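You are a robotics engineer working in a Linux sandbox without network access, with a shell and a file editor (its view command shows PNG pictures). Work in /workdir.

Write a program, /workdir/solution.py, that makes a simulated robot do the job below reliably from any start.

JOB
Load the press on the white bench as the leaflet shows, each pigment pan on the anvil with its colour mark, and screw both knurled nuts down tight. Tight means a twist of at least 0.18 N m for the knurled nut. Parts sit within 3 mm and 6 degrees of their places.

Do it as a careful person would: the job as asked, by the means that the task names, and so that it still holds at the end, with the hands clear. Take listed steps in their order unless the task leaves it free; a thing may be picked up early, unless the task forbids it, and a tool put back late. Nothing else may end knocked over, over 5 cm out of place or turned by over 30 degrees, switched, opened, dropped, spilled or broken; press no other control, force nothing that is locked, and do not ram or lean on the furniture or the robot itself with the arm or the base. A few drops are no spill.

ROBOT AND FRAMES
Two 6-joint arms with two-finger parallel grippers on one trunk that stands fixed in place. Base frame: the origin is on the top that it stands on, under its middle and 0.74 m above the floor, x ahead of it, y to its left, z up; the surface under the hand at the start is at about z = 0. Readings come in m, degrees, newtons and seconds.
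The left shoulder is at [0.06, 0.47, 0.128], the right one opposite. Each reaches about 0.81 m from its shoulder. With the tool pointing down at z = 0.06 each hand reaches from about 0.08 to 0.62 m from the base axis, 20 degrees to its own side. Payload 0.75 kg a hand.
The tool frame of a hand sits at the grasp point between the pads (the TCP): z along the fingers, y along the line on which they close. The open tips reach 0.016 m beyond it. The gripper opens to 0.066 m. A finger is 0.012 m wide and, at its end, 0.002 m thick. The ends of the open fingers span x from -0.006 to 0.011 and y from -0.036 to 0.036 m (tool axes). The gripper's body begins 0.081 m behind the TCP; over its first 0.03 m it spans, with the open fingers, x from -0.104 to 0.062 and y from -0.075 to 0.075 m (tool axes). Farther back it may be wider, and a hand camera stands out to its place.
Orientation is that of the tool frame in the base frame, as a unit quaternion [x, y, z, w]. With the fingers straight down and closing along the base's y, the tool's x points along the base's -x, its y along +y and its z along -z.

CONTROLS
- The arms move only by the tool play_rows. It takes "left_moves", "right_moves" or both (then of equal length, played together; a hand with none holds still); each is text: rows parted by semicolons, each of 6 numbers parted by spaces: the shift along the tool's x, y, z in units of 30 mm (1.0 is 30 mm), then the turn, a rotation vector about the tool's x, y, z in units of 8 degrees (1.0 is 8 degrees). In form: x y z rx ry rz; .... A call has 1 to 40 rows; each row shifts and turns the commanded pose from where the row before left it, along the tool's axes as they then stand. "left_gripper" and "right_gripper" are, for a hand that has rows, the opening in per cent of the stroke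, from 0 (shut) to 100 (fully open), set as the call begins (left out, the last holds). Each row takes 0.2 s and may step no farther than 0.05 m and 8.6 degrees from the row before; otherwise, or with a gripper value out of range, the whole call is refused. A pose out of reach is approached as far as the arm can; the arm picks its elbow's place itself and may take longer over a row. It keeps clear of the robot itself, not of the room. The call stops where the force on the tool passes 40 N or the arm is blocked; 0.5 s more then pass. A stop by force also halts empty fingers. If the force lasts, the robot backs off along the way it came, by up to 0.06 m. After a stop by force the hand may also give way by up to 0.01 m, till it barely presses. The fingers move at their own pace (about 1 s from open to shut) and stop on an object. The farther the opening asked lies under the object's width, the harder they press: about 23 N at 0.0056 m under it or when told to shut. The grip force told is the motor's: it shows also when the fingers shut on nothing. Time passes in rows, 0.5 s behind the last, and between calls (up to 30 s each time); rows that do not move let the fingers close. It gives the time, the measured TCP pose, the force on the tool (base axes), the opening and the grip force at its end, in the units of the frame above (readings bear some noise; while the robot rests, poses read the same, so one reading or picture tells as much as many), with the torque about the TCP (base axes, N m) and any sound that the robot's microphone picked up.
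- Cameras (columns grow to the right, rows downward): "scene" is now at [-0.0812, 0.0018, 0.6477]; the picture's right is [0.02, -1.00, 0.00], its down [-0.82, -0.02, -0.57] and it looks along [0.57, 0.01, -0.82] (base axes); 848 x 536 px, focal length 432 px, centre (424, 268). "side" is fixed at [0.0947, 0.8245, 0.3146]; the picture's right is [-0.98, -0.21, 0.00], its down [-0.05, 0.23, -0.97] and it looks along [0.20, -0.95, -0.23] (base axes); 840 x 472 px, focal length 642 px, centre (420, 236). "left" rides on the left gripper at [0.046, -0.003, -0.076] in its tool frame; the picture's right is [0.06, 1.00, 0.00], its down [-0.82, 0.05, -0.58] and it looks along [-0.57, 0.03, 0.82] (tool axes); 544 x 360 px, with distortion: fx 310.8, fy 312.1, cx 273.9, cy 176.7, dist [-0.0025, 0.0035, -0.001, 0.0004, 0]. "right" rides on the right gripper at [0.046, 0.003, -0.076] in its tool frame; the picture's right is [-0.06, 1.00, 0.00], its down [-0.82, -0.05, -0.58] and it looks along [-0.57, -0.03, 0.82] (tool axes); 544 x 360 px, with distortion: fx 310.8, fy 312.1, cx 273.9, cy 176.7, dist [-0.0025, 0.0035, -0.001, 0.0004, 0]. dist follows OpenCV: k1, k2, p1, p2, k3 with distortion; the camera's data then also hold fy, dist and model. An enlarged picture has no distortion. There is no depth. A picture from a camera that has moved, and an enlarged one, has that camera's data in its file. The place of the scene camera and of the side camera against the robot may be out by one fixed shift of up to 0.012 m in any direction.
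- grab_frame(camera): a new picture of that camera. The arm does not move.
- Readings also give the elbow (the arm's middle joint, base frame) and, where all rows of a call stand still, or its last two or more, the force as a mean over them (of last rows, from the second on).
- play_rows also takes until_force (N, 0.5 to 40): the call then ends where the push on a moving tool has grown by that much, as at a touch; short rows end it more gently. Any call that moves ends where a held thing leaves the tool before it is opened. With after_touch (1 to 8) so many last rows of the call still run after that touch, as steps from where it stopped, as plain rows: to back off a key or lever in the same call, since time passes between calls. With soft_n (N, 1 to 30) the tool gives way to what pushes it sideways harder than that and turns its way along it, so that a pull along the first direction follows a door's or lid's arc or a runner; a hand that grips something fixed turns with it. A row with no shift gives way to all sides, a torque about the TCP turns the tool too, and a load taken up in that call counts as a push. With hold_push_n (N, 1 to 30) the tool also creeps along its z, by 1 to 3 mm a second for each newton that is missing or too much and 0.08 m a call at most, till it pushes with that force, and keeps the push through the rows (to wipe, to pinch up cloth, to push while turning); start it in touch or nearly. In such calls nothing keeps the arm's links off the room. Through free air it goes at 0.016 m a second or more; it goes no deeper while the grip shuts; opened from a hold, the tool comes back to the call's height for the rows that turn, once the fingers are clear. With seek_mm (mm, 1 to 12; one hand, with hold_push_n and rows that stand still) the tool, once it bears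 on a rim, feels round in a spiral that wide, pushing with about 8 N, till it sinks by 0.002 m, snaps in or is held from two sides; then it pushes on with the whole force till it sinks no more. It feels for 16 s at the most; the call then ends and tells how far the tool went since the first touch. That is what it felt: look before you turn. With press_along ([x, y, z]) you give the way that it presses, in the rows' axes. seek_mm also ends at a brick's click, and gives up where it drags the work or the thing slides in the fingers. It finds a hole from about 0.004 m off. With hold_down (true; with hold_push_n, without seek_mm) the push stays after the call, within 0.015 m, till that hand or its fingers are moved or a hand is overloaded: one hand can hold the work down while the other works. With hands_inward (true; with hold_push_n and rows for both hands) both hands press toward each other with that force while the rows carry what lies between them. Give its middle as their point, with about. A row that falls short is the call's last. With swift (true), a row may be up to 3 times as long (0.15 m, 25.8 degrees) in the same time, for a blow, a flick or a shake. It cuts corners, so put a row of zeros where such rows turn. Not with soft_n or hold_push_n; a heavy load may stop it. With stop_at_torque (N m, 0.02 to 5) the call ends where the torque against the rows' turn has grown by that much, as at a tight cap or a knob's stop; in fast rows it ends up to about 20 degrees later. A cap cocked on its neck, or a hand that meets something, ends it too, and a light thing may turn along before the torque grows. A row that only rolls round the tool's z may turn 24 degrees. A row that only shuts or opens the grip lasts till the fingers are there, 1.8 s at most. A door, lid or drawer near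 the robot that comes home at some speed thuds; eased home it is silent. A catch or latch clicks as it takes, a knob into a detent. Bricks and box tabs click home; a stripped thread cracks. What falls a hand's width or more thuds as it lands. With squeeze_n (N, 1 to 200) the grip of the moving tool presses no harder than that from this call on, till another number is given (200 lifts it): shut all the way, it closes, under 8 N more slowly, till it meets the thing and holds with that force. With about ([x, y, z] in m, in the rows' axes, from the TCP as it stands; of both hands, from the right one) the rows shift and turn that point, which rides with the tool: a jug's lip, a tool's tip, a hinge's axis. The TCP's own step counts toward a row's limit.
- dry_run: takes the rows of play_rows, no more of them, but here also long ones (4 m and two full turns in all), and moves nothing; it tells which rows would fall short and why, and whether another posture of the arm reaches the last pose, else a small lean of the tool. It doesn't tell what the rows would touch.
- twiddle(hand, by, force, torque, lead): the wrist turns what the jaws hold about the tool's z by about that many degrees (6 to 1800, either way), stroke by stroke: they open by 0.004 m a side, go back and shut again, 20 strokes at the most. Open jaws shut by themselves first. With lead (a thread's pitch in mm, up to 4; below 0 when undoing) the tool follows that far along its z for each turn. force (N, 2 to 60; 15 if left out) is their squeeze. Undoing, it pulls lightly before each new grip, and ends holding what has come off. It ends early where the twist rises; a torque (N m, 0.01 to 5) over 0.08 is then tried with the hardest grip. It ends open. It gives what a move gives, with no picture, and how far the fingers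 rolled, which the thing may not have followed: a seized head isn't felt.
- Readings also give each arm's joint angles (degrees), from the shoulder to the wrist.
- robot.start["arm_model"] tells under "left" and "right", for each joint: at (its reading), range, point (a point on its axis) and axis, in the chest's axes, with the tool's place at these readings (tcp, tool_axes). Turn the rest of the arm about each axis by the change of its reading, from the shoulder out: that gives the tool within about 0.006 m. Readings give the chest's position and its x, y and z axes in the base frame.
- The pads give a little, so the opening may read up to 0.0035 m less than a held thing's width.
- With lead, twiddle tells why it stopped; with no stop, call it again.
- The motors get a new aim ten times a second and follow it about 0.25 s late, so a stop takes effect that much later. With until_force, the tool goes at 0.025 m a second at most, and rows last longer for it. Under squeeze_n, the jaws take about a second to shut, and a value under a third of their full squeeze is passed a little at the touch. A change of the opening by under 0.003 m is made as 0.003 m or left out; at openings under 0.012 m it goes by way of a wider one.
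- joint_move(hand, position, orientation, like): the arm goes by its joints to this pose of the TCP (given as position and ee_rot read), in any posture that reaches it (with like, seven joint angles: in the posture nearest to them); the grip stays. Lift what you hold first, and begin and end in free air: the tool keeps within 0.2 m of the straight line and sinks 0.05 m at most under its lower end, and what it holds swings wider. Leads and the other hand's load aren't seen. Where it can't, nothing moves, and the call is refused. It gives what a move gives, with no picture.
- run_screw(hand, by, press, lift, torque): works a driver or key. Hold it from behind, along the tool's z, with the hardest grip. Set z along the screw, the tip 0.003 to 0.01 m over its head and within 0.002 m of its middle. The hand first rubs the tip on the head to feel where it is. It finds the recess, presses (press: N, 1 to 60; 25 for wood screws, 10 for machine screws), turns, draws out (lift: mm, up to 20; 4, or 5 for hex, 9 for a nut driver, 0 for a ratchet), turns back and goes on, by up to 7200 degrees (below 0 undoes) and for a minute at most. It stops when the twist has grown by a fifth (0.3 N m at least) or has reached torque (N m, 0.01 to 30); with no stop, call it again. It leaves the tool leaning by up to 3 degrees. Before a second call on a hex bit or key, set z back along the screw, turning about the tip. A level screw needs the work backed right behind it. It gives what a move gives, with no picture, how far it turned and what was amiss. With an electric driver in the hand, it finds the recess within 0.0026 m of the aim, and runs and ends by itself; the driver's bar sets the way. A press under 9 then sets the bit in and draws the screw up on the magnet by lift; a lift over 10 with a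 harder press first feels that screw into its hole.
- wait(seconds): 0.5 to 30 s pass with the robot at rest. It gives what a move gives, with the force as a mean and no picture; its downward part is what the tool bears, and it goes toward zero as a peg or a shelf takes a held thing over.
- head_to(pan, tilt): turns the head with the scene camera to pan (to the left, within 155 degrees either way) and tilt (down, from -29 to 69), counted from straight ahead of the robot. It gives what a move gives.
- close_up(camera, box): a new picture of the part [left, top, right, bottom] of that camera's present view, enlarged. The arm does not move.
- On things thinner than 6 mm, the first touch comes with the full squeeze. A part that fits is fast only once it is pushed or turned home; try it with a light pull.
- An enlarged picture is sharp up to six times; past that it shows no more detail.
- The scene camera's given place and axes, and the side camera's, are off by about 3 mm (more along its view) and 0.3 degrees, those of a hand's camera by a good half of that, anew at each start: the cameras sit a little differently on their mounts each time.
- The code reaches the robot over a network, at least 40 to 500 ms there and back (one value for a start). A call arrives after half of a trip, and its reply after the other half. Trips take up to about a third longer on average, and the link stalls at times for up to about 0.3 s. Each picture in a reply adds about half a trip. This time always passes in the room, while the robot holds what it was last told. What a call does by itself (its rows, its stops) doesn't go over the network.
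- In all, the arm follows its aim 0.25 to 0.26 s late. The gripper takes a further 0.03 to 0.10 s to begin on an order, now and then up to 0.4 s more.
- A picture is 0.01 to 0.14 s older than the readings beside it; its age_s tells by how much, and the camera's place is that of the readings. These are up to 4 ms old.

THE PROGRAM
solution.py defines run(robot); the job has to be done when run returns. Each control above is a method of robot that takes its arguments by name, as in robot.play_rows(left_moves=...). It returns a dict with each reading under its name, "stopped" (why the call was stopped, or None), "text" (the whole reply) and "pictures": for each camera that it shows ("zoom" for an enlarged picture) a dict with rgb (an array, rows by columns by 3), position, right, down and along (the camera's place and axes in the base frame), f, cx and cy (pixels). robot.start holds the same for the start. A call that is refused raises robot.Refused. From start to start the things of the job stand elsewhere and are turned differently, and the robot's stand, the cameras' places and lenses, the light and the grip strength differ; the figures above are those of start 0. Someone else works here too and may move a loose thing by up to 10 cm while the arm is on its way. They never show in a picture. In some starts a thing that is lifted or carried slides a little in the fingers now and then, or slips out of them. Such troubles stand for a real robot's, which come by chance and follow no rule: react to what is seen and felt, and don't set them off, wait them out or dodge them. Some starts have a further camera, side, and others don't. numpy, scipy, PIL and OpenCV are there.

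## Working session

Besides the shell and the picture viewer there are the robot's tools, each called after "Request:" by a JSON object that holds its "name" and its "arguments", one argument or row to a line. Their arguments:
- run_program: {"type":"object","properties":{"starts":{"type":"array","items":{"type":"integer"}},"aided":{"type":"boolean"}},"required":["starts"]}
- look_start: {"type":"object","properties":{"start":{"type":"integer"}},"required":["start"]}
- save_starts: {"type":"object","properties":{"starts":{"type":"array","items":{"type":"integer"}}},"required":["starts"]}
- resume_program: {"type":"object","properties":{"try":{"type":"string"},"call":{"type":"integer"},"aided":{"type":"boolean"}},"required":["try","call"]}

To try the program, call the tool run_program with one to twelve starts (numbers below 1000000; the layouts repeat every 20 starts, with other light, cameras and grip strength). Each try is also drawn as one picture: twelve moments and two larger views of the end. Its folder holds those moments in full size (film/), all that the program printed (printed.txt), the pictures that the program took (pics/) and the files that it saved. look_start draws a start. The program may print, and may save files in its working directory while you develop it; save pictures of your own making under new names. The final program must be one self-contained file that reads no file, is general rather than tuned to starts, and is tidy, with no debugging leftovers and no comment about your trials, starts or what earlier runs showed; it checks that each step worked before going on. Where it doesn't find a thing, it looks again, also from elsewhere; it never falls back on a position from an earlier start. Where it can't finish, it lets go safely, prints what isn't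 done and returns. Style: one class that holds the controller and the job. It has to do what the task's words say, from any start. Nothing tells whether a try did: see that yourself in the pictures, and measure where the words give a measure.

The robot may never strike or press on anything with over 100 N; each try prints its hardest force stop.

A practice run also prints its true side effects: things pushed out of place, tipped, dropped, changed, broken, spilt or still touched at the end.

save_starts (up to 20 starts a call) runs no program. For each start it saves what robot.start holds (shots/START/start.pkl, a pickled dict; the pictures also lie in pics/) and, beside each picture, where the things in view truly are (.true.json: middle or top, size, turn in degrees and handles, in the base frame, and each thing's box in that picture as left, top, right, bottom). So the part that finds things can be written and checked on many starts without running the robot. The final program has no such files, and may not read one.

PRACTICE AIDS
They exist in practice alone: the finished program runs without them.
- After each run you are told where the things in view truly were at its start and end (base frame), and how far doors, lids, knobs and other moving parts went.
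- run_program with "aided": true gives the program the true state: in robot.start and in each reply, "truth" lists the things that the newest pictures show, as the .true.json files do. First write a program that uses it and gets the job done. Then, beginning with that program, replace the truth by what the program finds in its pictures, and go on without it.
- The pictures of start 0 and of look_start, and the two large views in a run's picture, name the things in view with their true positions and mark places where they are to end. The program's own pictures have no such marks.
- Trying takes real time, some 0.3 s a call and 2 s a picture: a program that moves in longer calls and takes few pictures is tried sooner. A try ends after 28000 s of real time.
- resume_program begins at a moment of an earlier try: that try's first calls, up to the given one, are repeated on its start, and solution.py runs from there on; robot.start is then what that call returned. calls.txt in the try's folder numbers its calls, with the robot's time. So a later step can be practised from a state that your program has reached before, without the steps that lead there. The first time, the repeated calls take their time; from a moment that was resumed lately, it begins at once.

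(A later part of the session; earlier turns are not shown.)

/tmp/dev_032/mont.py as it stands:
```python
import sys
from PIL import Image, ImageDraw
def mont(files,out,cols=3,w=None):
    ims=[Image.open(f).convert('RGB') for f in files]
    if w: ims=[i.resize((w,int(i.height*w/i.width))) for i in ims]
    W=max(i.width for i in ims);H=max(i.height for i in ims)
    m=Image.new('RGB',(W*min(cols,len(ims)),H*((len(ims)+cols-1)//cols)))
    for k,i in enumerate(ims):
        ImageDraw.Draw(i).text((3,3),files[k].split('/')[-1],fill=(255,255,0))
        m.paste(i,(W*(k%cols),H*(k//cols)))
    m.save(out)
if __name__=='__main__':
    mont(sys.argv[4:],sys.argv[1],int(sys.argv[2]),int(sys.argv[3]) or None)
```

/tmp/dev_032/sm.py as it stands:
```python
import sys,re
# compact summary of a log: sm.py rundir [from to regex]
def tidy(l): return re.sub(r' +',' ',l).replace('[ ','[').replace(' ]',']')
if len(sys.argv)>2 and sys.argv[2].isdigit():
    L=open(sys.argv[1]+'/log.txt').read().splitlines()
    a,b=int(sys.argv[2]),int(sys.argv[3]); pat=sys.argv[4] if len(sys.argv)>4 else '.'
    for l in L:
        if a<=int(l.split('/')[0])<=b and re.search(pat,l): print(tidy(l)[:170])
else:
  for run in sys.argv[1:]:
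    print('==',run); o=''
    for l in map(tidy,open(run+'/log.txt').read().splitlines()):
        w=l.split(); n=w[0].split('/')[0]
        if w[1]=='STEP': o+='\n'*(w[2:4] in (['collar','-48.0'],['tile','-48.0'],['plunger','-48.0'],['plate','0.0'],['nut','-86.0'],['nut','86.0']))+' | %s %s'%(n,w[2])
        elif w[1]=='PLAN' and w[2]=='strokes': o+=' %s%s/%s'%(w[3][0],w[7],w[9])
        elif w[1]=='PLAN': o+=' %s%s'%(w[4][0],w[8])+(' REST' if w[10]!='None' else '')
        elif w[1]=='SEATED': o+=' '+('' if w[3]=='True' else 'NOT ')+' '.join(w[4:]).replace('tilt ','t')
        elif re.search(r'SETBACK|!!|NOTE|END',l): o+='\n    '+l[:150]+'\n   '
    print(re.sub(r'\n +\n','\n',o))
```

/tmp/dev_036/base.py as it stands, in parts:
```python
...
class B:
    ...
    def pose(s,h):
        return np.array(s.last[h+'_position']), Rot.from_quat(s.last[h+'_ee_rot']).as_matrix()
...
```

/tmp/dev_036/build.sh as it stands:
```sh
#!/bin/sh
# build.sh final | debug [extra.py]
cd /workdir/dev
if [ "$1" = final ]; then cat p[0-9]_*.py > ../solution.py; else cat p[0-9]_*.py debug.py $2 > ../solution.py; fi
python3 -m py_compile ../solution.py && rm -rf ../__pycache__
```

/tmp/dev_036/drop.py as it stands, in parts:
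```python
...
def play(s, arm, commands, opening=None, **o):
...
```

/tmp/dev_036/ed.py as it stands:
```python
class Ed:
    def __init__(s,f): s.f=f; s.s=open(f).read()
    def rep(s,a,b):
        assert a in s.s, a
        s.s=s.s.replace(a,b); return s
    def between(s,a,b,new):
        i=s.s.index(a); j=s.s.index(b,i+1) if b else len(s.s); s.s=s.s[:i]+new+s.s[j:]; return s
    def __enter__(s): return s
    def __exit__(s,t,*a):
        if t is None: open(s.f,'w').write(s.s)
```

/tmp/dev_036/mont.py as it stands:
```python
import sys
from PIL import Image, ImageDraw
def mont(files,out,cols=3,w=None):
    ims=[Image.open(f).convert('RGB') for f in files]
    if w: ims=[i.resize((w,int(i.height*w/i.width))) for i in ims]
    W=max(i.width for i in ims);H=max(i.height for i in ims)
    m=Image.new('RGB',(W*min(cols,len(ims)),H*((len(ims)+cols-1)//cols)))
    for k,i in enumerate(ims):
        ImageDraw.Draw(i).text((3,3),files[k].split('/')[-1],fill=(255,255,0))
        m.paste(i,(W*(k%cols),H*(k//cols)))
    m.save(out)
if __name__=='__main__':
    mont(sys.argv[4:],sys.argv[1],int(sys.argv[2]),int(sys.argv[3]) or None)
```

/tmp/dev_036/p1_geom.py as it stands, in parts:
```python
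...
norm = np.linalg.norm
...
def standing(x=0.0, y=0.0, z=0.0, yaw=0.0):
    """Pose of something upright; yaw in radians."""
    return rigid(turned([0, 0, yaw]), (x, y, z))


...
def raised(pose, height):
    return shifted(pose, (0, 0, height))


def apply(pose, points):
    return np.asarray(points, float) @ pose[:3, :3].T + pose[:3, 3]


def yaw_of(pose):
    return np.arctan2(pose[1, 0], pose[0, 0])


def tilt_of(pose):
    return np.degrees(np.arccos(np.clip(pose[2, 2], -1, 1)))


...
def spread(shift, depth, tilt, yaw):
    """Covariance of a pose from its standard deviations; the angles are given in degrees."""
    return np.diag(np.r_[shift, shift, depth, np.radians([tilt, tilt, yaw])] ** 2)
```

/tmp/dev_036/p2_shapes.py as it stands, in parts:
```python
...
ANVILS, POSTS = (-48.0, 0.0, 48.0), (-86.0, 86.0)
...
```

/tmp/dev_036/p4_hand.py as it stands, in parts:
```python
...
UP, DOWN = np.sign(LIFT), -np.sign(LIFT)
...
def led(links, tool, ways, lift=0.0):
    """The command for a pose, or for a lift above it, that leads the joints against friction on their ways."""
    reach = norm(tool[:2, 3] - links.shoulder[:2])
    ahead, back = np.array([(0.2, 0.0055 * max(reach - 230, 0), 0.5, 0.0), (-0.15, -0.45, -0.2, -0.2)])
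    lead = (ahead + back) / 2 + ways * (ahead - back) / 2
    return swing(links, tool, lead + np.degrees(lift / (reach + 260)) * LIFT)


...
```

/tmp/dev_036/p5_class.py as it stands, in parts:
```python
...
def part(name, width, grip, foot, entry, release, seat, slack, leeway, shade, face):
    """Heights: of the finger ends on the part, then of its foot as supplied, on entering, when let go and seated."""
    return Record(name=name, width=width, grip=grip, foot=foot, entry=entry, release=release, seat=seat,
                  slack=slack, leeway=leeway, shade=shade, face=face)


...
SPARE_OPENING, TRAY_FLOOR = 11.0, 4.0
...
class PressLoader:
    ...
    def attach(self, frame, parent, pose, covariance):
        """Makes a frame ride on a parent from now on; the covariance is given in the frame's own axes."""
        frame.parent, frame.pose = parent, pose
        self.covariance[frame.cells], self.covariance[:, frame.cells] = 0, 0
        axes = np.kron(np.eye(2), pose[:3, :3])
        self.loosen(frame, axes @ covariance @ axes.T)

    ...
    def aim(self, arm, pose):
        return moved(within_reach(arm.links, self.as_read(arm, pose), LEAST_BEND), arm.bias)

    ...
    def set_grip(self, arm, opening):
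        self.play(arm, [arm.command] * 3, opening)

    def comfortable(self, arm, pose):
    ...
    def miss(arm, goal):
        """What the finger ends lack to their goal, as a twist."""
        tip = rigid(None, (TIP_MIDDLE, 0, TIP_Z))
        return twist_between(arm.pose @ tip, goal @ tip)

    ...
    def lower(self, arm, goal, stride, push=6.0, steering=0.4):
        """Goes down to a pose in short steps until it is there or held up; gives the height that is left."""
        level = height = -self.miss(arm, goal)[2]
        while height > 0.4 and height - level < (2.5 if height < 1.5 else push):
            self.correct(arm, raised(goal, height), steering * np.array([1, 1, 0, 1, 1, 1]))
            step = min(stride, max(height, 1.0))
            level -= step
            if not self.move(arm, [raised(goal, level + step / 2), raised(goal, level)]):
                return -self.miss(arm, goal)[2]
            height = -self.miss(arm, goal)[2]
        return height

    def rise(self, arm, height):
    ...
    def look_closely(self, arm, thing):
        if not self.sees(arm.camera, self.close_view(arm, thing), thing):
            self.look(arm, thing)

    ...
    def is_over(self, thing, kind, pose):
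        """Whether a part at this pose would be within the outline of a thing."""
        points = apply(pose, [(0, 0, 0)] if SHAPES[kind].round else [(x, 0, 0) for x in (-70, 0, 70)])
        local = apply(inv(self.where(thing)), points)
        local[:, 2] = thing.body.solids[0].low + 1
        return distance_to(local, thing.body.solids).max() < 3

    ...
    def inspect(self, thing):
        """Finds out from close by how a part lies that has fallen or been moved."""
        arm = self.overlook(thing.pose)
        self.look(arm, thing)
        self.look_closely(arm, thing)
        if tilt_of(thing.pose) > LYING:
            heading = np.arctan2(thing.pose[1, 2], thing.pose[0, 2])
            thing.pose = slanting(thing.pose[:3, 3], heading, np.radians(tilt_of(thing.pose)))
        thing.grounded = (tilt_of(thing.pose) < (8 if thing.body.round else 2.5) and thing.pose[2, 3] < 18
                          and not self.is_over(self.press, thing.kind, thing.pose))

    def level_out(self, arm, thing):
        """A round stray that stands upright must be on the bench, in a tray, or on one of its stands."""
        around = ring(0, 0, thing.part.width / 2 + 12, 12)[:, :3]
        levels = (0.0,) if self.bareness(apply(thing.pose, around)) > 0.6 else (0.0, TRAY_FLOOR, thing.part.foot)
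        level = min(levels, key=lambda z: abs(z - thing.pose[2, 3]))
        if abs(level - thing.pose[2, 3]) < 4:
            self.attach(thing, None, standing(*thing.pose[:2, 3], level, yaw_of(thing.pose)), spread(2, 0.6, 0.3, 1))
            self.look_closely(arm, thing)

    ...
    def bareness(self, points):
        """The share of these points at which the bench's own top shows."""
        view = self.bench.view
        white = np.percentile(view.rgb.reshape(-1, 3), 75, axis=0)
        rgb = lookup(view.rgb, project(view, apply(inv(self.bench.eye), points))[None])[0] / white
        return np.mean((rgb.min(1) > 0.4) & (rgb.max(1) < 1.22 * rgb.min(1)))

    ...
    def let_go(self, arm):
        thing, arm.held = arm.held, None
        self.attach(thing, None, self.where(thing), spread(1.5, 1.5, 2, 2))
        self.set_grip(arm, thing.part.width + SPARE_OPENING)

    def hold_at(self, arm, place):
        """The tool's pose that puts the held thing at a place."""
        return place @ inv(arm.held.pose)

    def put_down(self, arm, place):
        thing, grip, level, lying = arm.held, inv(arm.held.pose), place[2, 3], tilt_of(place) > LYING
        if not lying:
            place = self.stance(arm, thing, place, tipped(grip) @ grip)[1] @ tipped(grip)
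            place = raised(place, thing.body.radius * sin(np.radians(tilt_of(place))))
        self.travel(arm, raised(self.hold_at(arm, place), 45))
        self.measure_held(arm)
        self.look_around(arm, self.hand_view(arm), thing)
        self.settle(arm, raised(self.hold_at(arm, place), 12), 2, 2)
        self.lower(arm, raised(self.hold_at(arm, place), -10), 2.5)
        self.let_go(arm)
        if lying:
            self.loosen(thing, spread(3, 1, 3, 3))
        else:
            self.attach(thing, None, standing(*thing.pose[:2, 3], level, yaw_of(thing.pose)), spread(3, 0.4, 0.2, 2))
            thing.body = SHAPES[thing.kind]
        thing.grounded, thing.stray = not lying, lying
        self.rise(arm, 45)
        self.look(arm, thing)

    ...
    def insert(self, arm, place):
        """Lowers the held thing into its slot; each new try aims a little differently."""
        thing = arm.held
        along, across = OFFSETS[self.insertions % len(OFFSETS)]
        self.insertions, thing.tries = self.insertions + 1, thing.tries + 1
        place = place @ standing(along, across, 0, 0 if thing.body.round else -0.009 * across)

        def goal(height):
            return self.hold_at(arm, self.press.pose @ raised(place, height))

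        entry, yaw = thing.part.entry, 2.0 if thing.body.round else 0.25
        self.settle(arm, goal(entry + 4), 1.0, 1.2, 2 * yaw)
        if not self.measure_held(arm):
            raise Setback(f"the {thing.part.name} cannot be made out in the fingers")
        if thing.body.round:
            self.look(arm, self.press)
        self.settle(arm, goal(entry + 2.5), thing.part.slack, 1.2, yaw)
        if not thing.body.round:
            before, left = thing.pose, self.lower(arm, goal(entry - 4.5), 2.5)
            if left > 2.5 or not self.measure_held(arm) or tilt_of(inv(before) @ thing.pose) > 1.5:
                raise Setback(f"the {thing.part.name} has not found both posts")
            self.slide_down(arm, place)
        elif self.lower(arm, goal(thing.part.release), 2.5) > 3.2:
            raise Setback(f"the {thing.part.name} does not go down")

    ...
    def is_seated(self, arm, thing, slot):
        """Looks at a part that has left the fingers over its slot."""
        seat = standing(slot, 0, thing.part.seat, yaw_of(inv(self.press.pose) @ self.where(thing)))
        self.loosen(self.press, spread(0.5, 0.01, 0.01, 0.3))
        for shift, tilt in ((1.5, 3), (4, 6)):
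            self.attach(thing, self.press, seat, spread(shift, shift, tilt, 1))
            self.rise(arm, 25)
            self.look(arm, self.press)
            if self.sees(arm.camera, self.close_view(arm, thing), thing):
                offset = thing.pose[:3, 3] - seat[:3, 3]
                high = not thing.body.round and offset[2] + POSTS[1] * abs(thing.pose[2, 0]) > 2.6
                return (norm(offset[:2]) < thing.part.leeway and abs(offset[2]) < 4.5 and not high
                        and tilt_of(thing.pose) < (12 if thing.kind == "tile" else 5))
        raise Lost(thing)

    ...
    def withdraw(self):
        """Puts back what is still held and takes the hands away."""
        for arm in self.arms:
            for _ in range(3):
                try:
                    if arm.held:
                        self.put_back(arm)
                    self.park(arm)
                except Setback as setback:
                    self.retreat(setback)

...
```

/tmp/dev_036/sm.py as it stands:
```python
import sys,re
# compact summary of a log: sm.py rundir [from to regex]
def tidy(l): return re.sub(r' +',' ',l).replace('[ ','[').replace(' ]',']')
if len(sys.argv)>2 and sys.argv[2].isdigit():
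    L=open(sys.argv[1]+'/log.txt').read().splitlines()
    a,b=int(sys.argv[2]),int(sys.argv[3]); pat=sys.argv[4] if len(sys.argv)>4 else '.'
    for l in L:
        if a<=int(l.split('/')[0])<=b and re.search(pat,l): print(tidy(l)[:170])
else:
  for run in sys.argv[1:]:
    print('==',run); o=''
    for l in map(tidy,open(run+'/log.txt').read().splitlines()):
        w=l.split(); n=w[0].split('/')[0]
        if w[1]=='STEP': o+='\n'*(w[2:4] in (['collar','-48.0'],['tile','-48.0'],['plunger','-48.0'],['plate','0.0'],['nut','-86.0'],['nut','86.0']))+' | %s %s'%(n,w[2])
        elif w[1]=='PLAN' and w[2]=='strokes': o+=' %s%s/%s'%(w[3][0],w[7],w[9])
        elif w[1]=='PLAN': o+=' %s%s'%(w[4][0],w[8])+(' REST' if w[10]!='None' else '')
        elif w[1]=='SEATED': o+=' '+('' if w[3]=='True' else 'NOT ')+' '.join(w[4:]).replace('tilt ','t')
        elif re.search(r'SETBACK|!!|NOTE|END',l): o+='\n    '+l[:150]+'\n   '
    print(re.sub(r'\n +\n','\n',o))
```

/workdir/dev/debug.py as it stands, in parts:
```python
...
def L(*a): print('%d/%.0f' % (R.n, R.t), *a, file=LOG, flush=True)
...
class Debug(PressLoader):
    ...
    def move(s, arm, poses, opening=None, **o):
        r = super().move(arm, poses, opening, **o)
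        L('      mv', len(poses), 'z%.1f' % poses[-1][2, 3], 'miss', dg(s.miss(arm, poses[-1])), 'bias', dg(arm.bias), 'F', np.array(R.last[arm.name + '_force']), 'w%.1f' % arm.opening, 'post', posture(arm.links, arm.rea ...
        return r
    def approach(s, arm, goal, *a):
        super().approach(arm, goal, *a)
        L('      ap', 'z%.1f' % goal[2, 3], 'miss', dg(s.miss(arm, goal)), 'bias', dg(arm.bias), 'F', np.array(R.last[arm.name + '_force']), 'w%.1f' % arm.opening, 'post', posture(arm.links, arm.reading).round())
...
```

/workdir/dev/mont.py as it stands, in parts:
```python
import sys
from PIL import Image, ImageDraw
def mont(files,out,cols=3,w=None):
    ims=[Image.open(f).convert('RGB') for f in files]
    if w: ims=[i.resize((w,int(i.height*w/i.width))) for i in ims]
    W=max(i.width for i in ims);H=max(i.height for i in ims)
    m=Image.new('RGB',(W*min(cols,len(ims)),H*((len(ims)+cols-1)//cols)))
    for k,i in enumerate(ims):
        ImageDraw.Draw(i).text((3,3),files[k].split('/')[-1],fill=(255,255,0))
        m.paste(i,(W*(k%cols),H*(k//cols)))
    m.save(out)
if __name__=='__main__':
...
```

```bash
cd /workdir/dev; python3 - <<'E'
from ed import Ed
with Ed('p5_class.py') as e:
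    e.rep('''                high = not thing.body.round and offset[2] + POSTS[1] * abs(thing.pose[2, 0]) > 2.6
                return (norm(offset[:2]) < thing.part.leeway and abs(offset[2]) < 4.5 and not high
                        and tilt_of(thing.pose) < (12 if thing.kind == "tile" else 5))
''','''                if thing.body.round:
                    down = abs(offset[2]) < 4.5 and tilt_of(thing.pose) < (12 if thing.kind == "tile" else 5)
                else:
                    down = offset[2] + POSTS[1] * abs(thing.pose[2, 0]) < (2.6 if thing.kind == "bar" else 7)
                return down and norm(offset[:2]) < thing.part.leeway
''')
    e.rep('''            level -= step
            if not self.move(arm, [raised(goal, level + step / 2), raised(goal, level)]):
                return -self.miss(arm, goal)[2]
            height = -self.miss(arm, goal)[2]
        return height
''','''            level, arm.rising = level - step, False
            aims = [self.aim(arm, raised(goal, level + share * step)) for share in (0.5, 0, 0)]
            going = self.play(arm, [led(arm.links, aim, DOWN) for aim in aims])
            height = -self.miss(arm, goal)[2]
            if not going:
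                break
        return height
''')
    e.rep('''        self.play(arm, [arm.command] * 3, opening)
''','''        for _ in range(3):
            if self.play(arm, [arm.command] * 3, opening):
                return
''')
    e.rep('''        self.lower(arm, raised(self.hold_at(arm, place), -10), 2.5)
        self.let_go(arm)
''','''        self.lower(arm, raised(self.hold_at(arm, place), -10), 2.5)
        self.play(arm, [raised(arm.command, 4.5)] * 2)
        self.let_go(arm)
''')
    e.rep('''        thing.grounded = (tilt_of(thing.pose) < (8 if thing.body.round else 2.5) and thing.pose[2, 3] < 18
                          and not self.is_over(self.press, thing.kind, thing.pose))
''','''        unsure = 2.5 if not thing.body.round else 16 if thing.body.height < 10 else 8
        thing.grounded = (tilt_of(thing.pose) < unsure and thing.pose[2, 3] < 18
                          and not self.is_over(self.press, thing.kind, thing.pose))
        if thing.grounded and thing.body.round:
            self.attach(thing, None, standing(*thing.pose[:3, 3], yaw_of(thing.pose)), spread(3, 4, 0.3, 1))
            self.look_closely(arm, thing)
''')
    e.rep('''        levels = (0.0,) if self.bareness(apply(thing.pose, around)) > 0.6 else (0.0, TRAY_FLOOR, thing.part.foot)
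        level = min(levels, key=lambda z: abs(z - thing.pose[2, 3]))
        if abs(level - thing.pose[2, 3]) < 4:
''','''        bare = self.bareness(apply(thing.pose, around)) > 0.6
        level = 0.0 if bare else min((0.0, TRAY_FLOOR, thing.part.foot), key=lambda z: abs(z - thing.pose[2, 3]))
        if abs(level - thing.pose[2, 3]) < (8 if bare else 4):
''')
with Ed('debug.py') as e:
    e.rep('''    def approach(s, arm, goal, *a):''','''    def play(s, arm, commands, *a, **k):
        r = super().play(arm, commands, *a, **k)
        if len(commands) <= 3: L('      pl', arm.pose[:3, 3], 'F', np.array(R.last[arm.name + '_force']), 'w%.1f' % arm.opening)
        return r
    def approach(s, arm, goal, *a):''')
E
cat res.sh; cat drop.py; sh build.sh debug
```

```text
#!/bin/sh
# res.sh RUN CALL [extra.py]
cd /workdir/dev; echo "RESUME = '/workdir/runs/$1/state$(printf %04d $2).pkl'" > /tmp/extra.py; [ -n "$3" ] && cat $3 >> /tmp/extra.py; ./build.sh debug /tmp/extra.py

import random
_play = Debug.play
def play(s, arm, commands, opening=None, **o):
    key = len(s.steps); st = s.__dict__.setdefault('drops', {})
    if arm.held and arm.held.kind in DROP and opening is None:
        if key not in st: st[key] = random.Random(hash((key, round(float(s.press.pose[0, 3]))))).randint(*DROP_ROWS)
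        k = st[key]
        if k >= 0:
            if k < len(commands) - 2:
                st[key] = -1
                if k: _play(s, arm, commands[:k], None, **o)
                p = s.where(arm.held)
                L('NOTE drop', arm.held.kind, p[:3, 3].round(), 'on press', (inv(s.press.pose) @ p)[:2, 3].round())
                _play(s, arm, commands[k:k + 2], arm.opening + 14)
                _play(s, arm, [raised(arm.reading, 15), raised(arm.reading, 30)] + [raised(arm.reading, 30)] * 2)
                _play(s, arm, [arm.command] * 5, 0)
                arm.command, arm.bias = arm.reading, np.zeros(6)
                return False
            st[key] = max(k - len(commands), 0)
    return _play(s, arm, commands, opening, **o)
Debug.play = play
_install = Debug.install
def install(s, kind, slot):
    bad = s.__dict__.setdefault('bad', set())
    if kind == 'tighten' or (slot in bad and kind != 'plate' and kind != 'bar'): return
    try: _install(s, kind, slot)
    except Setback as e:
        L('NOTE GAVE UP', e); bad.add(slot); s.lost.clear()
        if kind in ('plate', 'bar') or any(a.held for a in s.arms): raise
Debug.install = install
```

Request:
{"name": "run_program", "arguments": {
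  "starts": [32,34,35,38,27,28]
}}

```text
start 32: the program ran to its end; ended at 2222 s after 982 calls; force stops 0; side effects: none; picture: runs/037_start32/film.png
truly, at the start (base frame, m): three pan press middle [0.327, 0.04, 0.046], turned -63.0 degrees; pan of loose green pigment middle [0.226, 0.252, 0.015], turned -89.0 degrees; die collar middle [0.303, 0.397, 0.015], turned -89.0 degrees; pressing tile middle [0.383, 0.399, 0.014], turned -89.0 degrees; brass plunger middle [0.215, -0.243, 0.021], turned -88.0 degrees; pan of loose purple pigment middle [0.223, 0.395, 0.015], turned -89.0 degrees; die collar middle [0.305, 0.325, 0.015], turned -89.0 degrees; pressing tile middle [0.385, 0.327, 0.014], turned -89.0 degrees; brass plunger middle [0.217, -0.303, 0.021], turned -88.0 degrees; pan of loose orange pigment middle [0.225, 0.323, 0.015], turned -89.0 degrees; die collar middle [0.306, 0.253, 0.015], turned -89.0 degrees; pressing tile middle [0.386, 0.255, 0.014], turned -89.0 degrees; brass plunger middle [0.22, -0.363, 0.021], turned -88.0 degrees; guide plate middle [0.334, -0.298, 0.022], turned -88.0 degrees; pressure bar middle [0.402, -0.295, 0.018], turned -88.0 degrees; knurled nut middle [0.269, -0.261, 0.012], turned -88.0 degrees
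truly, at the end (base frame, m): three pan press middle [0.327, 0.04, 0.046], turned -63.0 degrees; pan of loose green pigment middle [0.305, 0.082, 0.024], turned -103.0 degrees; die collar middle [0.35, -0.003, 0.025], turned -138.0 degrees; pressing tile middle [0.349, -0.004, 0.029], turned -137.0 degrees; brass plunger middle [0.306, 0.082, 0.049], turned -76.0 degrees; pan of loose purple pigment middle [0.328, 0.04, 0.024], turned -121.0 degrees; die collar middle [0.328, 0.04, 0.025], turned -92.0 degrees; pressing tile middle [0.328, 0.039, 0.029], turned -108.0 degrees; brass plunger middle [0.328, 0.039, 0.049], turned -76.0 degrees; pan of loose orange pigment middle [0.349, -0.003, 0.024], turned -107.0 degrees; die collar middle [0.305, 0.082, 0.025], turned -91.0 degrees; pressing tile middle [0.306, 0.081, 0.029], turned -108.0 degrees; brass plunger middle [0.35, -0.004, 0.049], turned 0.0 degrees; guide plate middle [0.327, 0.039, 0.057], turned -63.0 degrees; pressure bar middle [0.327, 0.04, 0.071], turned -63.0 degrees; knurled nut middle [0.288, 0.117, 0.083], turned -46.0 degrees
The press is loaded and both nuts are tight.

start 34: the program ran to its end; ended at 1916 s after 881 calls; force stops 0; side effects: none; picture: runs/037_start34/film.png
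truly, at the start (base frame, m): three pan press middle [0.383, 0.061, 0.046], turned -153.0 degrees; pan of loose green pigment middle [0.263, 0.23, 0.015], turned -83.0 degrees; die collar middle [0.326, 0.383, 0.015], turned -83.0 degrees; pressing tile middle [0.405, 0.392, 0.014], turned -83.0 degrees; brass plunger middle [0.269, -0.181, 0.021], turned -91.0 degrees; pan of loose purple pigment middle [0.246, 0.373, 0.015], turned -83.0 degrees; die collar middle [0.334, 0.311, 0.015], turned -83.0 degrees; pressing tile middle [0.414, 0.32, 0.014], turned -83.0 degrees; brass plunger middle [0.268, -0.241, 0.021], turned -91.0 degrees; pan of loose orange pigment middle [0.255, 0.302, 0.015], turned -83.0 degrees; die collar middle [0.343, 0.239, 0.015], turned -83.0 degrees; pressing tile middle [0.422, 0.249, 0.014], turned -83.0 degrees; brass plunger middle [0.267, -0.301, 0.021], turned -91.0 degrees; guide plate middle [0.385, -0.243, 0.022], turned -91.0 degrees; pressure bar middle [0.453, -0.244, 0.018], turned -91.0 degrees; knurled nut middle [0.321, -0.202, 0.012], turned -91.0 degrees
truly, at the end (base frame, m): three pan press middle [0.384, 0.06, 0.046], turned -153.0 degrees; pan of loose green pigment middle [0.426, 0.081, 0.024], turned -25.0 degrees; die collar middle [0.34, 0.039, 0.025], turned 139.0 degrees; pressing tile middle [0.341, 0.039, 0.029], turned -41.0 degrees; brass plunger middle [0.426, 0.082, 0.049], turned 56.0 degrees; pan of loose purple pigment middle [0.383, 0.06, 0.024], turned -56.0 degrees; die collar middle [0.383, 0.06, 0.025], turned 4.0 degrees; pressing tile middle [0.384, 0.059, 0.029], turned -109.0 degrees; brass plunger middle [0.384, 0.06, 0.049], turned -94.0 degrees; pan of loose orange pigment middle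 [0.34, 0.039, 0.024], turned 154.0 degrees; die collar middle [0.426, 0.082, 0.025], turned -54.0 degrees; pressing tile middle [0.427, 0.081, 0.029], turned -9.0 degrees; brass plunger middle [0.341, 0.04, 0.049], turned -93.0 degrees; guide plate middle [0.384, 0.061, 0.057], turned 27.0 degrees; pressure bar middle [0.384, 0.06, 0.071], turned 27.0 degrees; knurled nut middle [0.46, 0.099, 0.083], turned -26.0 degrees
The press is loaded and both nuts are tight.

start 35: the program ran to its end; ended at 2326 s after 916 calls; force stops 1, the hardest at 41 N; side effects: none; picture: runs/037_start35/film.png
truly, at the start (base frame, m): three pan press middle [0.328, 0.042, 0.046], turned 125.0 degrees; pan of loose green pigment middle [0.269, 0.261, 0.015], turned -92.0 degrees; die collar middle [0.353, 0.403, 0.015], turned -92.0 degrees; pressing tile middle [0.433, 0.4, 0.014], turned -92.0 degrees; brass plunger middle [0.262, -0.165, 0.021], turned -89.0 degrees; pan of loose purple pigment middle [0.273, 0.405, 0.015], turned -92.0 degrees; die collar middle [0.351, 0.331, 0.015], turned -92.0 degrees; pressing tile middle [0.431, 0.328, 0.014], turned -92.0 degrees; brass plunger middle [0.263, -0.225, 0.021], turned -89.0 degrees; pan of loose orange pigment middle [0.271, 0.333, 0.015], turned -92.0 degrees; die collar middle [0.349, 0.259, 0.015], turned -92.0 degrees; pressing tile middle [0.429, 0.256, 0.014], turned -92.0 degrees; brass plunger middle [0.264, -0.285, 0.021], turned -89.0 degrees; guide plate middle [0.38, -0.223, 0.022], turned -89.0 degrees; pressure bar middle [0.448, -0.222, 0.018], turned -89.0 degrees; knurled nut middle [0.315, -0.184, 0.012], turned -89.0 degrees
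truly, at the end (base frame, m): three pan press middle [0.329, 0.041, 0.046], turned 125.0 degrees; pan of loose green pigment middle [0.358, 0.003, 0.024], turned -85.0 degrees; die collar middle [0.302, 0.081, 0.025], turned -131.0 degrees; pressing tile middle [0.301, 0.082, 0.029], turned -129.0 degrees; brass plunger middle [0.357, 0.002, 0.049], turned -54.0 degrees; pan of loose purple pigment middle [0.33, 0.042, 0.024], turned -132.0 degrees; die collar middle [0.329, 0.041, 0.025], turned -85.0 degrees; pressing tile middle [0.33, 0.042, 0.029], turned -137.0 degrees; brass plunger middle [0.329, 0.04, 0.049], turned -104.0 degrees; pan of loose orange pigment middle [0.302, 0.081, 0.024], turned -114.0 degrees; die collar middle [0.357, 0.002, 0.025], turned -95.0 degrees; pressing tile middle [0.358, 0.002, 0.029], turned -101.0 degrees; brass plunger middle [0.302, 0.081, 0.049], turned -39.0 degrees; guide plate middle [0.329, 0.041, 0.057], turned 125.0 degrees; pressure bar middle [0.329, 0.042, 0.071], turned 125.0 degrees; knurled nut middle [0.378, -0.029, 0.083], turned -110.0 degrees
The press is loaded and both nuts are tight.

start 38: the program ran to its end; ended at 1788 s after 812 calls; force stops 0; side effects: none; picture: runs/037_start38/film.png
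truly, at the start (base frame, m): three pan press middle [0.266, -0.073, 0.046], turned -163.0 degrees; pan of loose green pigment middle [0.215, 0.18, 0.015], turned -91.0 degrees; die collar middle [0.297, 0.323, 0.015], turned -91.0 degrees; pressing tile middle [0.377, 0.321, 0.014], turned -91.0 degrees; brass plunger middle [0.212, -0.24, 0.021], turned -90.0 degrees; pan of loose purple pigment middle [0.218, 0.324, 0.015], turned -91.0 degrees; die collar middle [0.296, 0.251, 0.015], turned -91.0 degrees; pressing tile middle [0.376, 0.249, 0.014], turned -91.0 degrees; brass plunger middle [0.212, -0.3, 0.021], turned -90.0 degrees; pan of loose orange pigment middle [0.216, 0.252, 0.015], turned -91.0 degrees; die collar middle [0.295, 0.179, 0.015], turned -91.0 degrees; pressing tile middle [0.375, 0.177, 0.014], turned -91.0 degrees; brass plunger middle [0.212, -0.36, 0.021], turned -90.0 degrees; guide plate middle [0.329, -0.3, 0.022], turned -90.0 degrees; pressure bar middle [0.397, -0.3, 0.018], turned -90.0 degrees; knurled nut middle [0.265, -0.26, 0.012], turned -90.0 degrees
truly, at the end (base frame, m): three pan press middle [0.266, -0.073, 0.046], turned -163.0 degrees; pan of loose green pigment middle [0.312, -0.058, 0.024], turned -58.0 degrees; die collar middle [0.22, -0.087, 0.025], turned 168.0 degrees; pressing tile middle [0.219, -0.087, 0.029], turned 163.0 degrees; brass plunger middle [0.313, -0.059, 0.049], turned -133.0 degrees; pan of loose purple pigment middle [0.267, -0.072, 0.024], turned -117.0 degrees; die collar middle [0.267, -0.072, 0.025], turned -58.0 degrees; pressing tile middle [0.267, -0.071, 0.029], turned -114.0 degrees; brass plunger middle [0.267, -0.073, 0.049], turned -118.0 degrees; pan of loose orange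 pigment middle [0.219, -0.087, 0.024], turned -163.0 degrees; die collar middle [0.312, -0.058, 0.025], turned -61.0 degrees; pressing tile middle [0.313, -0.057, 0.029], turned -75.0 degrees; brass plunger middle [0.221, -0.087, 0.049], turned -104.0 degrees; guide plate middle [0.267, -0.073, 0.057], turned -163.0 degrees; pressure bar middle [0.265, -0.073, 0.071], turned -163.0 degrees; knurled nut middle [0.184, -0.098, 0.083], turned -71.0 degrees
The press is loaded and both nuts are tight.

start 27: the program ran to its end; ended at 2287 s after 954 calls; force stops 0; side effects: none; picture: runs/037_start27/film.png
truly, at the start (base frame, m): three pan press middle [0.337, 0.082, 0.046], turned 126.0 degrees; pan of loose green pigment middle [0.279, 0.285, 0.015], turned -88.0 degrees; die collar middle [0.353, 0.432, 0.015], turned -88.0 degrees; pressing tile middle [0.433, 0.435, 0.014], turned -88.0 degrees; brass plunger middle [0.264, -0.155, 0.021], turned -87.0 degrees; pan of loose purple pigment middle [0.273, 0.428, 0.015], turned -88.0 degrees; die collar middle [0.356, 0.36, 0.015], turned -88.0 degrees; pressing tile middle [0.436, 0.363, 0.014], turned -88.0 degrees; brass plunger middle [0.267, -0.215, 0.021], turned -87.0 degrees; pan of loose orange pigment middle [0.276, 0.357, 0.015], turned -88.0 degrees; die collar middle [0.359, 0.288, 0.015], turned -88.0 degrees; pressing tile middle [0.439, 0.291, 0.014], turned -88.0 degrees; brass plunger middle [0.271, -0.275, 0.021], turned -87.0 degrees; guide plate middle [0.384, -0.208, 0.022], turned -87.0 degrees; pressure bar middle [0.452, -0.204, 0.018], turned -87.0 degrees; knurled nut middle [0.318, -0.172, 0.012], turned -87.0 degrees
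truly, at the end (base frame, m): three pan press middle [0.337, 0.082, 0.046], turned 126.0 degrees; pan of loose green pigment middle [0.366, 0.043, 0.024], turned -101.0 degrees; die collar middle [0.31, 0.121, 0.025], turned -143.0 degrees; pressing tile middle [0.31, 0.12, 0.029], turned -140.0 degrees; brass plunger middle [0.365, 0.042, 0.049], turned -126.0 degrees; pan of loose purple pigment middle [0.337, 0.082, 0.024], turned -143.0 degrees; die collar middle [0.338, 0.083, 0.025], turned -83.0 degrees; pressing tile middle [0.338, 0.082, 0.029], turned -128.0 degrees; brass plunger middle [0.338, 0.082, 0.049], turned -96.0 degrees; pan of loose orange pigment middle [0.309, 0.12, 0.024], turned -112.0 degrees; die collar middle [0.366, 0.043, 0.025], turned -78.0 degrees; pressing tile middle [0.366, 0.043, 0.029], turned -98.0 degrees; brass plunger middle [0.31, 0.12, 0.049], turned 9.0 degrees; guide plate middle [0.338, 0.081, 0.057], turned -54.0 degrees; pressure bar middle [0.338, 0.081, 0.071], turned -54.0 degrees; knurled nut middle [0.387, 0.012, 0.083], turned -121.0 degrees
The press is loaded and both nuts are tight.

start 28: the program ran to its end; ended at 2331 s after 1058 calls; force stops 0; side effects: none; picture: runs/037_start28/film.png
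truly, at the start (base frame, m): three pan press middle [0.308, 0.119, 0.046], turned -18.0 degrees; pan of loose green pigment middle [0.248, 0.284, 0.015], turned -84.0 degrees; die collar middle [0.314, 0.436, 0.015], turned -84.0 degrees; pressing tile middle [0.393, 0.443, 0.014], turned -84.0 degrees; brass plunger middle [0.26, -0.171, 0.021], turned -91.0 degrees; pan of loose purple pigment middle [0.234, 0.428, 0.015], turned -84.0 degrees; die collar middle [0.321, 0.364, 0.015], turned -84.0 degrees; pressing tile middle [0.4, 0.372, 0.014], turned -84.0 degrees; brass plunger middle [0.259, -0.231, 0.021], turned -91.0 degrees; pan of loose orange pigment middle [0.241, 0.356, 0.015], turned -84.0 degrees; die collar middle [0.328, 0.292, 0.015], turned -84.0 degrees; pressing tile middle [0.407, 0.3, 0.014], turned -84.0 degrees; brass plunger middle [0.259, -0.291, 0.021], turned -91.0 degrees; guide plate middle [0.376, -0.232, 0.022], turned -91.0 degrees; pressure bar middle [0.444, -0.233, 0.018], turned -91.0 degrees; knurled nut middle [0.313, -0.192, 0.012], turned -91.0 degrees
truly, at the end (base frame, m): three pan press middle [0.308, 0.118, 0.046], turned -18.0 degrees; pan of loose green pigment middle [0.263, 0.132, 0.024], turned -56.0 degrees; die collar middle [0.354, 0.103, 0.025], turned -87.0 degrees; pressing tile middle [0.353, 0.103, 0.029], turned -99.0 degrees; brass plunger middle [0.263, 0.133, 0.049], turned -7.0 degrees; pan of loose purple pigment middle [0.309, 0.119, 0.024], turned -87.0 degrees; die collar middle [0.309, 0.118, 0.025], turned 133.0 degrees; pressing tile middle [0.309, 0.118, 0.029], turned -115.0 degrees; brass plunger middle [0.308, 0.118, 0.049], turned -3.0 degrees; pan of loose orange pigment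 middle [0.354, 0.103, 0.024], turned -74.0 degrees; die collar middle [0.262, 0.132, 0.025], turned -24.0 degrees; pressing tile middle [0.263, 0.132, 0.029], turned -73.0 degrees; brass plunger middle [0.354, 0.103, 0.049], turned 42.0 degrees; guide plate middle [0.309, 0.118, 0.057], turned -18.0 degrees; pressure bar middle [0.308, 0.118, 0.071], turned -18.0 degrees; knurled nut middle [0.226, 0.145, 0.083], turned -44.0 degrees
The press is loaded and both nuts are tight.
```

```bash
cd /workdir/dev; python3 sm.py ../runs/037_start3[2458] ../runs/037_start2[78] | grep -E "==|SETBACK|NOTE|!!|NOT " | cut -c1-260 | head -70
```

```text
== ../runs/037_start32
    249/544 !! play_rows stopped in row 5 (left hand): the held thing left the tool; the commanded pose is now the measured one {}
    NOT [-6.7 9.6 9.] t0.1 l0 [-0.9 -0.7 1.6] t7.4 | 284 tile l8 [-0.3 -0.4 0.5] t0.6
    412/896 !! play_rows stopped in row 1 (right hand): the held thing left the tool; the commanded pose is now the measured one {}
    413/898 SETBACK the guide plate has slipped out of the fingers
    420/907 NOTE found [('plate', [334, -295, 13], 0)]
    423/931 NOTE lies plate [334. -295. 13.] tilt 2 on press [304. -146.] True
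    r16 [0.5 -0.2 -1.1] t0.3 | 474 bar r16 NOT [-1.2 0.7 2.4] t2.8 l0
    568/1211 SETBACK the pressure bar has not found both posts
    591/1259 SETBACK the pressure bar has not found both posts
== ../runs/037_start34
    107/226 SETBACK the collar is not in sight
    114/235 NOTE found [('collar', [267, 280, 4], 0)]
    118/249 NOTE lies collar [267. 280. 4.] tilt 0 on press [2. -244.] True
== ../runs/037_start35
    230/540 !! play_rows stopped in row 7 (left hand): the held thing left the tool; the commanded pose is now the measured one {}
    231/542 SETBACK the tile has slipped out of the fingers
    238/549 NOTE found [('tile', [420, 325, 10], 0)]
    242/564 NOTE lies tile [419. 325. 13.] tilt 0 on press [178. -249.] True
    625/1522 !! play_rows stopped in row 4 (right hand): the held thing left the tool; the commanded pose is now the measured one {}
    626/1524 SETBACK the knurled nut has slipped out of the fingers
    633/1531 NOTE found [('nut', [410, -300, 28], 116)]
    637/1550 NOTE lies nut [447. -301. -1.] tilt 112 on press [-349. 91.] False
    642/1580 SETBACK the right hand is held up
    647/1588 NOTE lies nut [449. -304. -7.] tilt 107 on press [-353. 91.] False
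    651/1614 SETBACK the right hand is held up
    656/1621 NOTE lies nut [451. -304. -10.] tilt 106 on press [-354. 90.] False
    660/1646 SETBACK the right hand is held up
    665/1654 NOTE lies nut [452. -303. -12.] tilt 106 on press [-354. 88.] False
    669/1680 SETBACK the right hand is held up
    674/1688 NOTE lies nut [454. -302. -14.] tilt 104 on press [-354. 86.] False
    677/1706 SETBACK the knurled nut is not in sight
    684/1717 NOTE found [('nut', [428, -295, 33], 116)]
    688/1736 NOTE lies nut [446. -306. 10.] tilt 106 on press [-353. 94.] False
    696/1761 !! play_rows stopped in row 6 (right hand): the force on the tool passed its limit at 41 N (the readings are from after the stop); the comman
    696/1761 SETBACK the right hand is held up
    702/1769 SETBACK the knurled nut is not in sight
    709/1780 NOTE found [('nut', [395, -293, 33], 116)]
    712/1798 SETBACK the knurled nut is not in sight
    719/1807 NOTE found [('nut', [310, -263, 4], 0)]
    723/1824 NOTE lies nut [309. -263. 8.] tilt 0 on press [-238. 181.] True
== ../runs/037_start38
    450/886 SETBACK the knurled nut is not in sight
    457/894 NOTE found [('nut', [206, -65, 23], 100)]
    461/912 NOTE lies nut [208. -64. 20.] tilt 99 on press [50. -23.] False
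    470/948 SETBACK the left hand is held up
    476/962 NOTE lies nut [209. -64. 18.] tilt 103 on press [49. -23.] False
    476/962 SETBACK the knurled nut lies where no hand can take it to its place
    483/981 NOTE found [('nut', [209, -335, 4], 0)]
    638/1380 NOTE lies nut [209. -336. 4.] tilt 0 on press [131. 237.] True
== ../runs/037_start27
    757/1783 SETBACK the knurled nut is not in sight
    764/1793 NOTE found [('nut', [268, -225, 4], 0)]
    768/1811 NOTE lies nut [268. -225. 5.] tilt 0 on press [-206. 239.] True
== ../runs/037_start28
    119/252 SETBACK the collar is not in sight
    126/261 NOTE found [('collar', [285, 309, 4], 0)]
    130/274 NOTE lies collar [285. 309. 4.] tilt 0 on press [-78. 172.] True
    167/348 !! play_rows stopped in row 14 (left hand): the held thing left the tool; the commanded pose is now the measured one {'heard': 'thud'}
    168/350 SETBACK the collar has slipped out of the fingers
    175/356 NOTE found [('collar', [299, 154, 5], 95)]
    179/372 NOTE lies collar [296. 138. 26.] tilt 97 on press [-14. 12.] False
    179/372 SETBACK the collar lies where no hand can take it to its place
    186/393 NOTE found [('collar', [270, 272, 17], 92)]
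    189/408 NOTE lies collar [266. 270. 24.] tilt 92 on press [-83. 128.] False
    203/448 NOTE held unseen [-10.1 0.1 7.9 0.2 63.9 0.]
    320/681 SETBACK the tile is not in sight
    327/689 NOTE found [('tile', [404, 380, 10], 0)]
    331/700 NOTE lies tile [403. 379. 13.] tilt 0 on press [13. 274.] True
```

```bash
cd /workdir/dev; cat t11.py; cat rp.py | head -40; python3 sm.py ../runs/037_start35 626 640 'see nut|SURVEY|found' ; python3 sm.py ../runs/037_start38 450 478 'see nut|SURVEY|found'; python3 sm.py ../runs/037_start28 168 190 'see collar|SURVEY|found'
```

```text
# offline sightings: t11.py run widecall kind [yaw]
from rp import *
run,n,kind=sys.argv[1],int(sys.argv[2]),sys.argv[3]
P=pictures(run); body=SHAPES[kind]
st=pickle.load(open(max(f for f in glob.glob(run+'/state*.pkl') if int(f[-8:-4])<n),'rb'))
s=PressLoader.__new__(PressLoader); s.__dict__.update(st); s.shapes=dict(SHAPES); s.refuted=[]
for t in s.things: t.body=SHAPES[t.kind]
s.lost={kind:standing(0,0,100,np.radians(float(sys.argv[4])) if len(sys.argv)>4 else 0)}
first=min(k for k in P if 'scene' in P[k]); s.suspects=changes(make_view(load(P[n])),make_view(load(P[first])),25)
t=time.time(); F=s.sightings([(s.head,make_view(load(P[n+k]))) for k in (1,2,3)],kind); print('%.1f s'%(time.time()-t))
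seen=[]
for f in sorted(F,key=lambda f:-f.score):
    if any(norm((f.pose-g)[:2,3])<6 for g in seen): continue
    seen.append(f.pose)
    if len(seen)<7: print('%.2f'%f.score,f.fallen,f.pose[:3,3].round(),'tilt %.0f'%tilt_of(f.pose),'known' if s.is_known(kind,f) else '')
# replay observations: rp.py RUN kind [from to [draw]]
from dv import *
def pictures(run):
    pics=sorted([f[:-4] for f in glob.glob(run+'/pics/*.png') if '/000_' not in f],key=lambda f:int(os.path.basename(f).split('_')[0]))
    calls=[int(l.split()[0]) for l in open(run+'/calls.txt') if 'grab_frame' in l or 'close_up' in l]
    return dict(zip(calls[::-1],pics[::-1]))
@cache
def loaded(n):
    b=SHAPES['press']
    for k,x in STEPS[:n]:
        if k not in ('tile','nut','tighten'): b=joined(b,SHAPES[k],x,PARTS[k].seat)
    return b
def view_of(P,o):
    v=make_view(load(P[o['n']]))
    if o['tool'] is not None and o['kind']!='fingers': mask_fingers(v,o['tool'],o['opening'])
    return v
if __name__=='__main__':
    run,kind=sys.argv[1:3]; a,b=(int(sys.argv[3]),int(sys.argv[4])) if len(sys.argv)>3 else (0,9999)
    P=pictures(run); ims=[]
    for o in pickle.load(open(run+'/obs.pkl','rb')):
        if o['kind']==kind and a<=o['n']<=b and o['tool'] is not None and o['score']>0.2:
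            v=view_of(P,o); cov=[(SHAPES[k],p) for k,p in o['covers']]
            body=loaded(o['loaded']) if kind=='press' else SHAPES[kind]; f=fit(v,body,o['guess'],o['cov'],cov)
            print(o['n'],'z' if v.focal[0]>450 else 'w','held' if o['held'] else '','%.2f->%.2f/%d/%.0f'%(o['score'],f.score,f.seen,f.surprise),dg(step_of(inv(o['guess'])@f.pose)).round(1),'old',dg(step_of(inv(o['guess'])@o['pose'])).round(1))
            ims.append(draw(v,[(body,f.pose,cov)],1.1,str(o['n'])))
    if len(sys.argv)>5: tile(ims[-6:],3,'/tmp/m.png')
627/1526 SURVEY
633/1531 see nut ok 0.83/113/0z [-6.9 4.1 -0. 0. 0. -0.] sd [10.1 10.2 10.1 4.4 8. 7.3]
633/1531 NOTE found [('nut', [410, -300, 28], 116)]
635/1550 see nut NO 0.29/46/4 [-1.1 0.2 1.4 8.3 0.2 -6.4] sd [11.5 7.2 2.8 3.4 5.2 7.3]
635/1550 see nut ok 0.45/45/26 [35.6 -41.5 17.9 6. -3.5 -2.9] sd [12. 9.6 6.5 4.4 5.3 7.4]
636/1550 see nut NO 0.33/45/14z [5.8 -1.3 5.2 6. -7.8 -3.6] sd [4.6 2.3 3. 2.5 2.8 7.1]
637/1550 see nut ok 0.44/45/1 [0.5 -0.7 1.6 -0.5 -4. -0.4] sd [4.6 2.3 3. 2.5 2.8 7.1]
639/1570 see nut ok 0.48/100/16 [11.3 -2.7 -1.9 -2.2 -10.4 -1.3] sd [4.2 4.2 3.9 2.3 2.3 7.]
450/886 see nut NO 0.11/89/6z [-11. -8.4 -1.7 -0.3 0.1 0.] sd [6.1 6.1 2.3 0.6 0.6 4.4]
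451/889 SURVEY
457/894 see nut ok 0.88/43/0z [1.2 -0.9 -0.2 -0.3 -0.1 0.2] sd [10.1 10.2 10.2 3.3 8. 7.9]
457/894 NOTE found [('nut', [206, -65, 23], 100)]
459/912 see nut ok 0.50/31/6 [11.8 -5.7 5.5 4.2 -0. -2.1] sd [11.7 5.3 2.3 2.3 5. 8.6]
460/912 see nut NO 0.38/30/7z [1.7 0.1 1.2 1.4 -4.3 -2.] sd [2. 0.5 0.9 1.9 2.8 8.4]
461/912 see nut ok 0.52/33/7 [9.6 -2.1 4.9 3.6 -0.6 -1.3] sd [2. 0.5 0.9 1.9 2.8 8.4]
464/935 see nut ok 0.46/93/6 [-5.4 2.8 2.3 -1.3 1.7 -0.6] sd [2.2 2.4 2.3 1.9 2.2 8.3]
464/935 see nut ok 0.71/96/0 [-1. 4.9 2.1 1.1 0.1 0.] sd [1. 0.8 1.3 0.5 0.5 3.]
466/940 see nut NO 0.49/95/55z [7.1 2.7 3.6 2.2 -8.1 5.2] sd [1.6 0.7 0.9 1.5 1.7 8.2]
467/940 see nut ok 0.62/52/24 [-2.3 1.8 -1.6 3.1 -10.2 3.1] sd [1.7 0.7 0.9 1.5 1.7 8.2]
467/940 see nut ok 0.73/96/0 [-0.9 5.2 1.9 0.9 0.1 0.1] sd [0.7 0.8 1.1 0.5 0.5 3.]
474/962 see nut ok 0.50/29/12 [0.8 -2.1 -1.9 -0.5 0.8 -0.3] sd [1.4 0.6 0.7 1.4 1.3 8.2]
475/962 see nut NO 0.34/35/15z [4.4 -1.1 -1.6 0.1 4.6 0.1] sd [0.9 0.3 0.5 1.3 1.2 8.]
476/962 see nut ok 0.49/29/0 [0.1 0.1 0.2 -0.4 0.9 -0.2] sd [0.9 0.4 0.5 1.3 1.2 8.]
477/975 SURVEY
169/351 SURVEY
175/356 see collar NO 0.27/97/14z [-29.3 -44.1 -15.8 -2.1 0.8 0.7] sd [10.1 10.1 10.1 3.1 8. 8.]
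175/356 NOTE found [('collar', [299, 154, 5], 95)]
177/372 see collar ok 0.53/42/5 [-21.4 -6. 14.8 -0.6 0.4 0.2] sd [12.7 11.3 10.2 3.1 9. 8.9]
178/372 see collar NO 0.40/43/1z [-3. -0.3 -1.4 0.3 -1.2 -0.2] sd [4.3 0.7 1.8 2. 2.6 8.8]
179/372 see collar ok 0.51/43/2 [-3.3 -0.2 -1.1 -0.9 1.4 0.2] sd [4.3 0.7 1.8 2. 2.6 8.8]
180/388 SURVEY
186/393 see collar ok 0.65/131/0z [-0.3 -0. 0.2 -0.1 -0.1 0.] sd [10.1 10.1 10.1 3. 8. 8.]
186/393 NOTE found [('collar', [270, 272, 17], 92)]
188/408 see collar ok 0.60/62/3 [-10.4 -3. 3.6 -0.5 0.2 -0.1] sd [10.5 1.3 6.9 2. 4.7 8.9]
189/408 see collar ok 0.50/62/9z [-3.1 -0.4 0.3 -0.5 -0.3 0.1] sd [1.5 0.5 0.3 1.5 2.2 8.9]
```

```bash
cd /workdir/dev; python3 mont.py /tmp/m.png 3 520 ../runs/037_start35/o0633.jpg ../runs/037_start35/o063[67].jpg ../runs/037_start38/o0457.jpg ../runs/037_start38/o046[01].jpg  ../runs/037_start28/o0175.jpg ../runs/037_start28/o0179.jpg ../runs/037_start28/o0189.jpg
```

```text
(no output)
```

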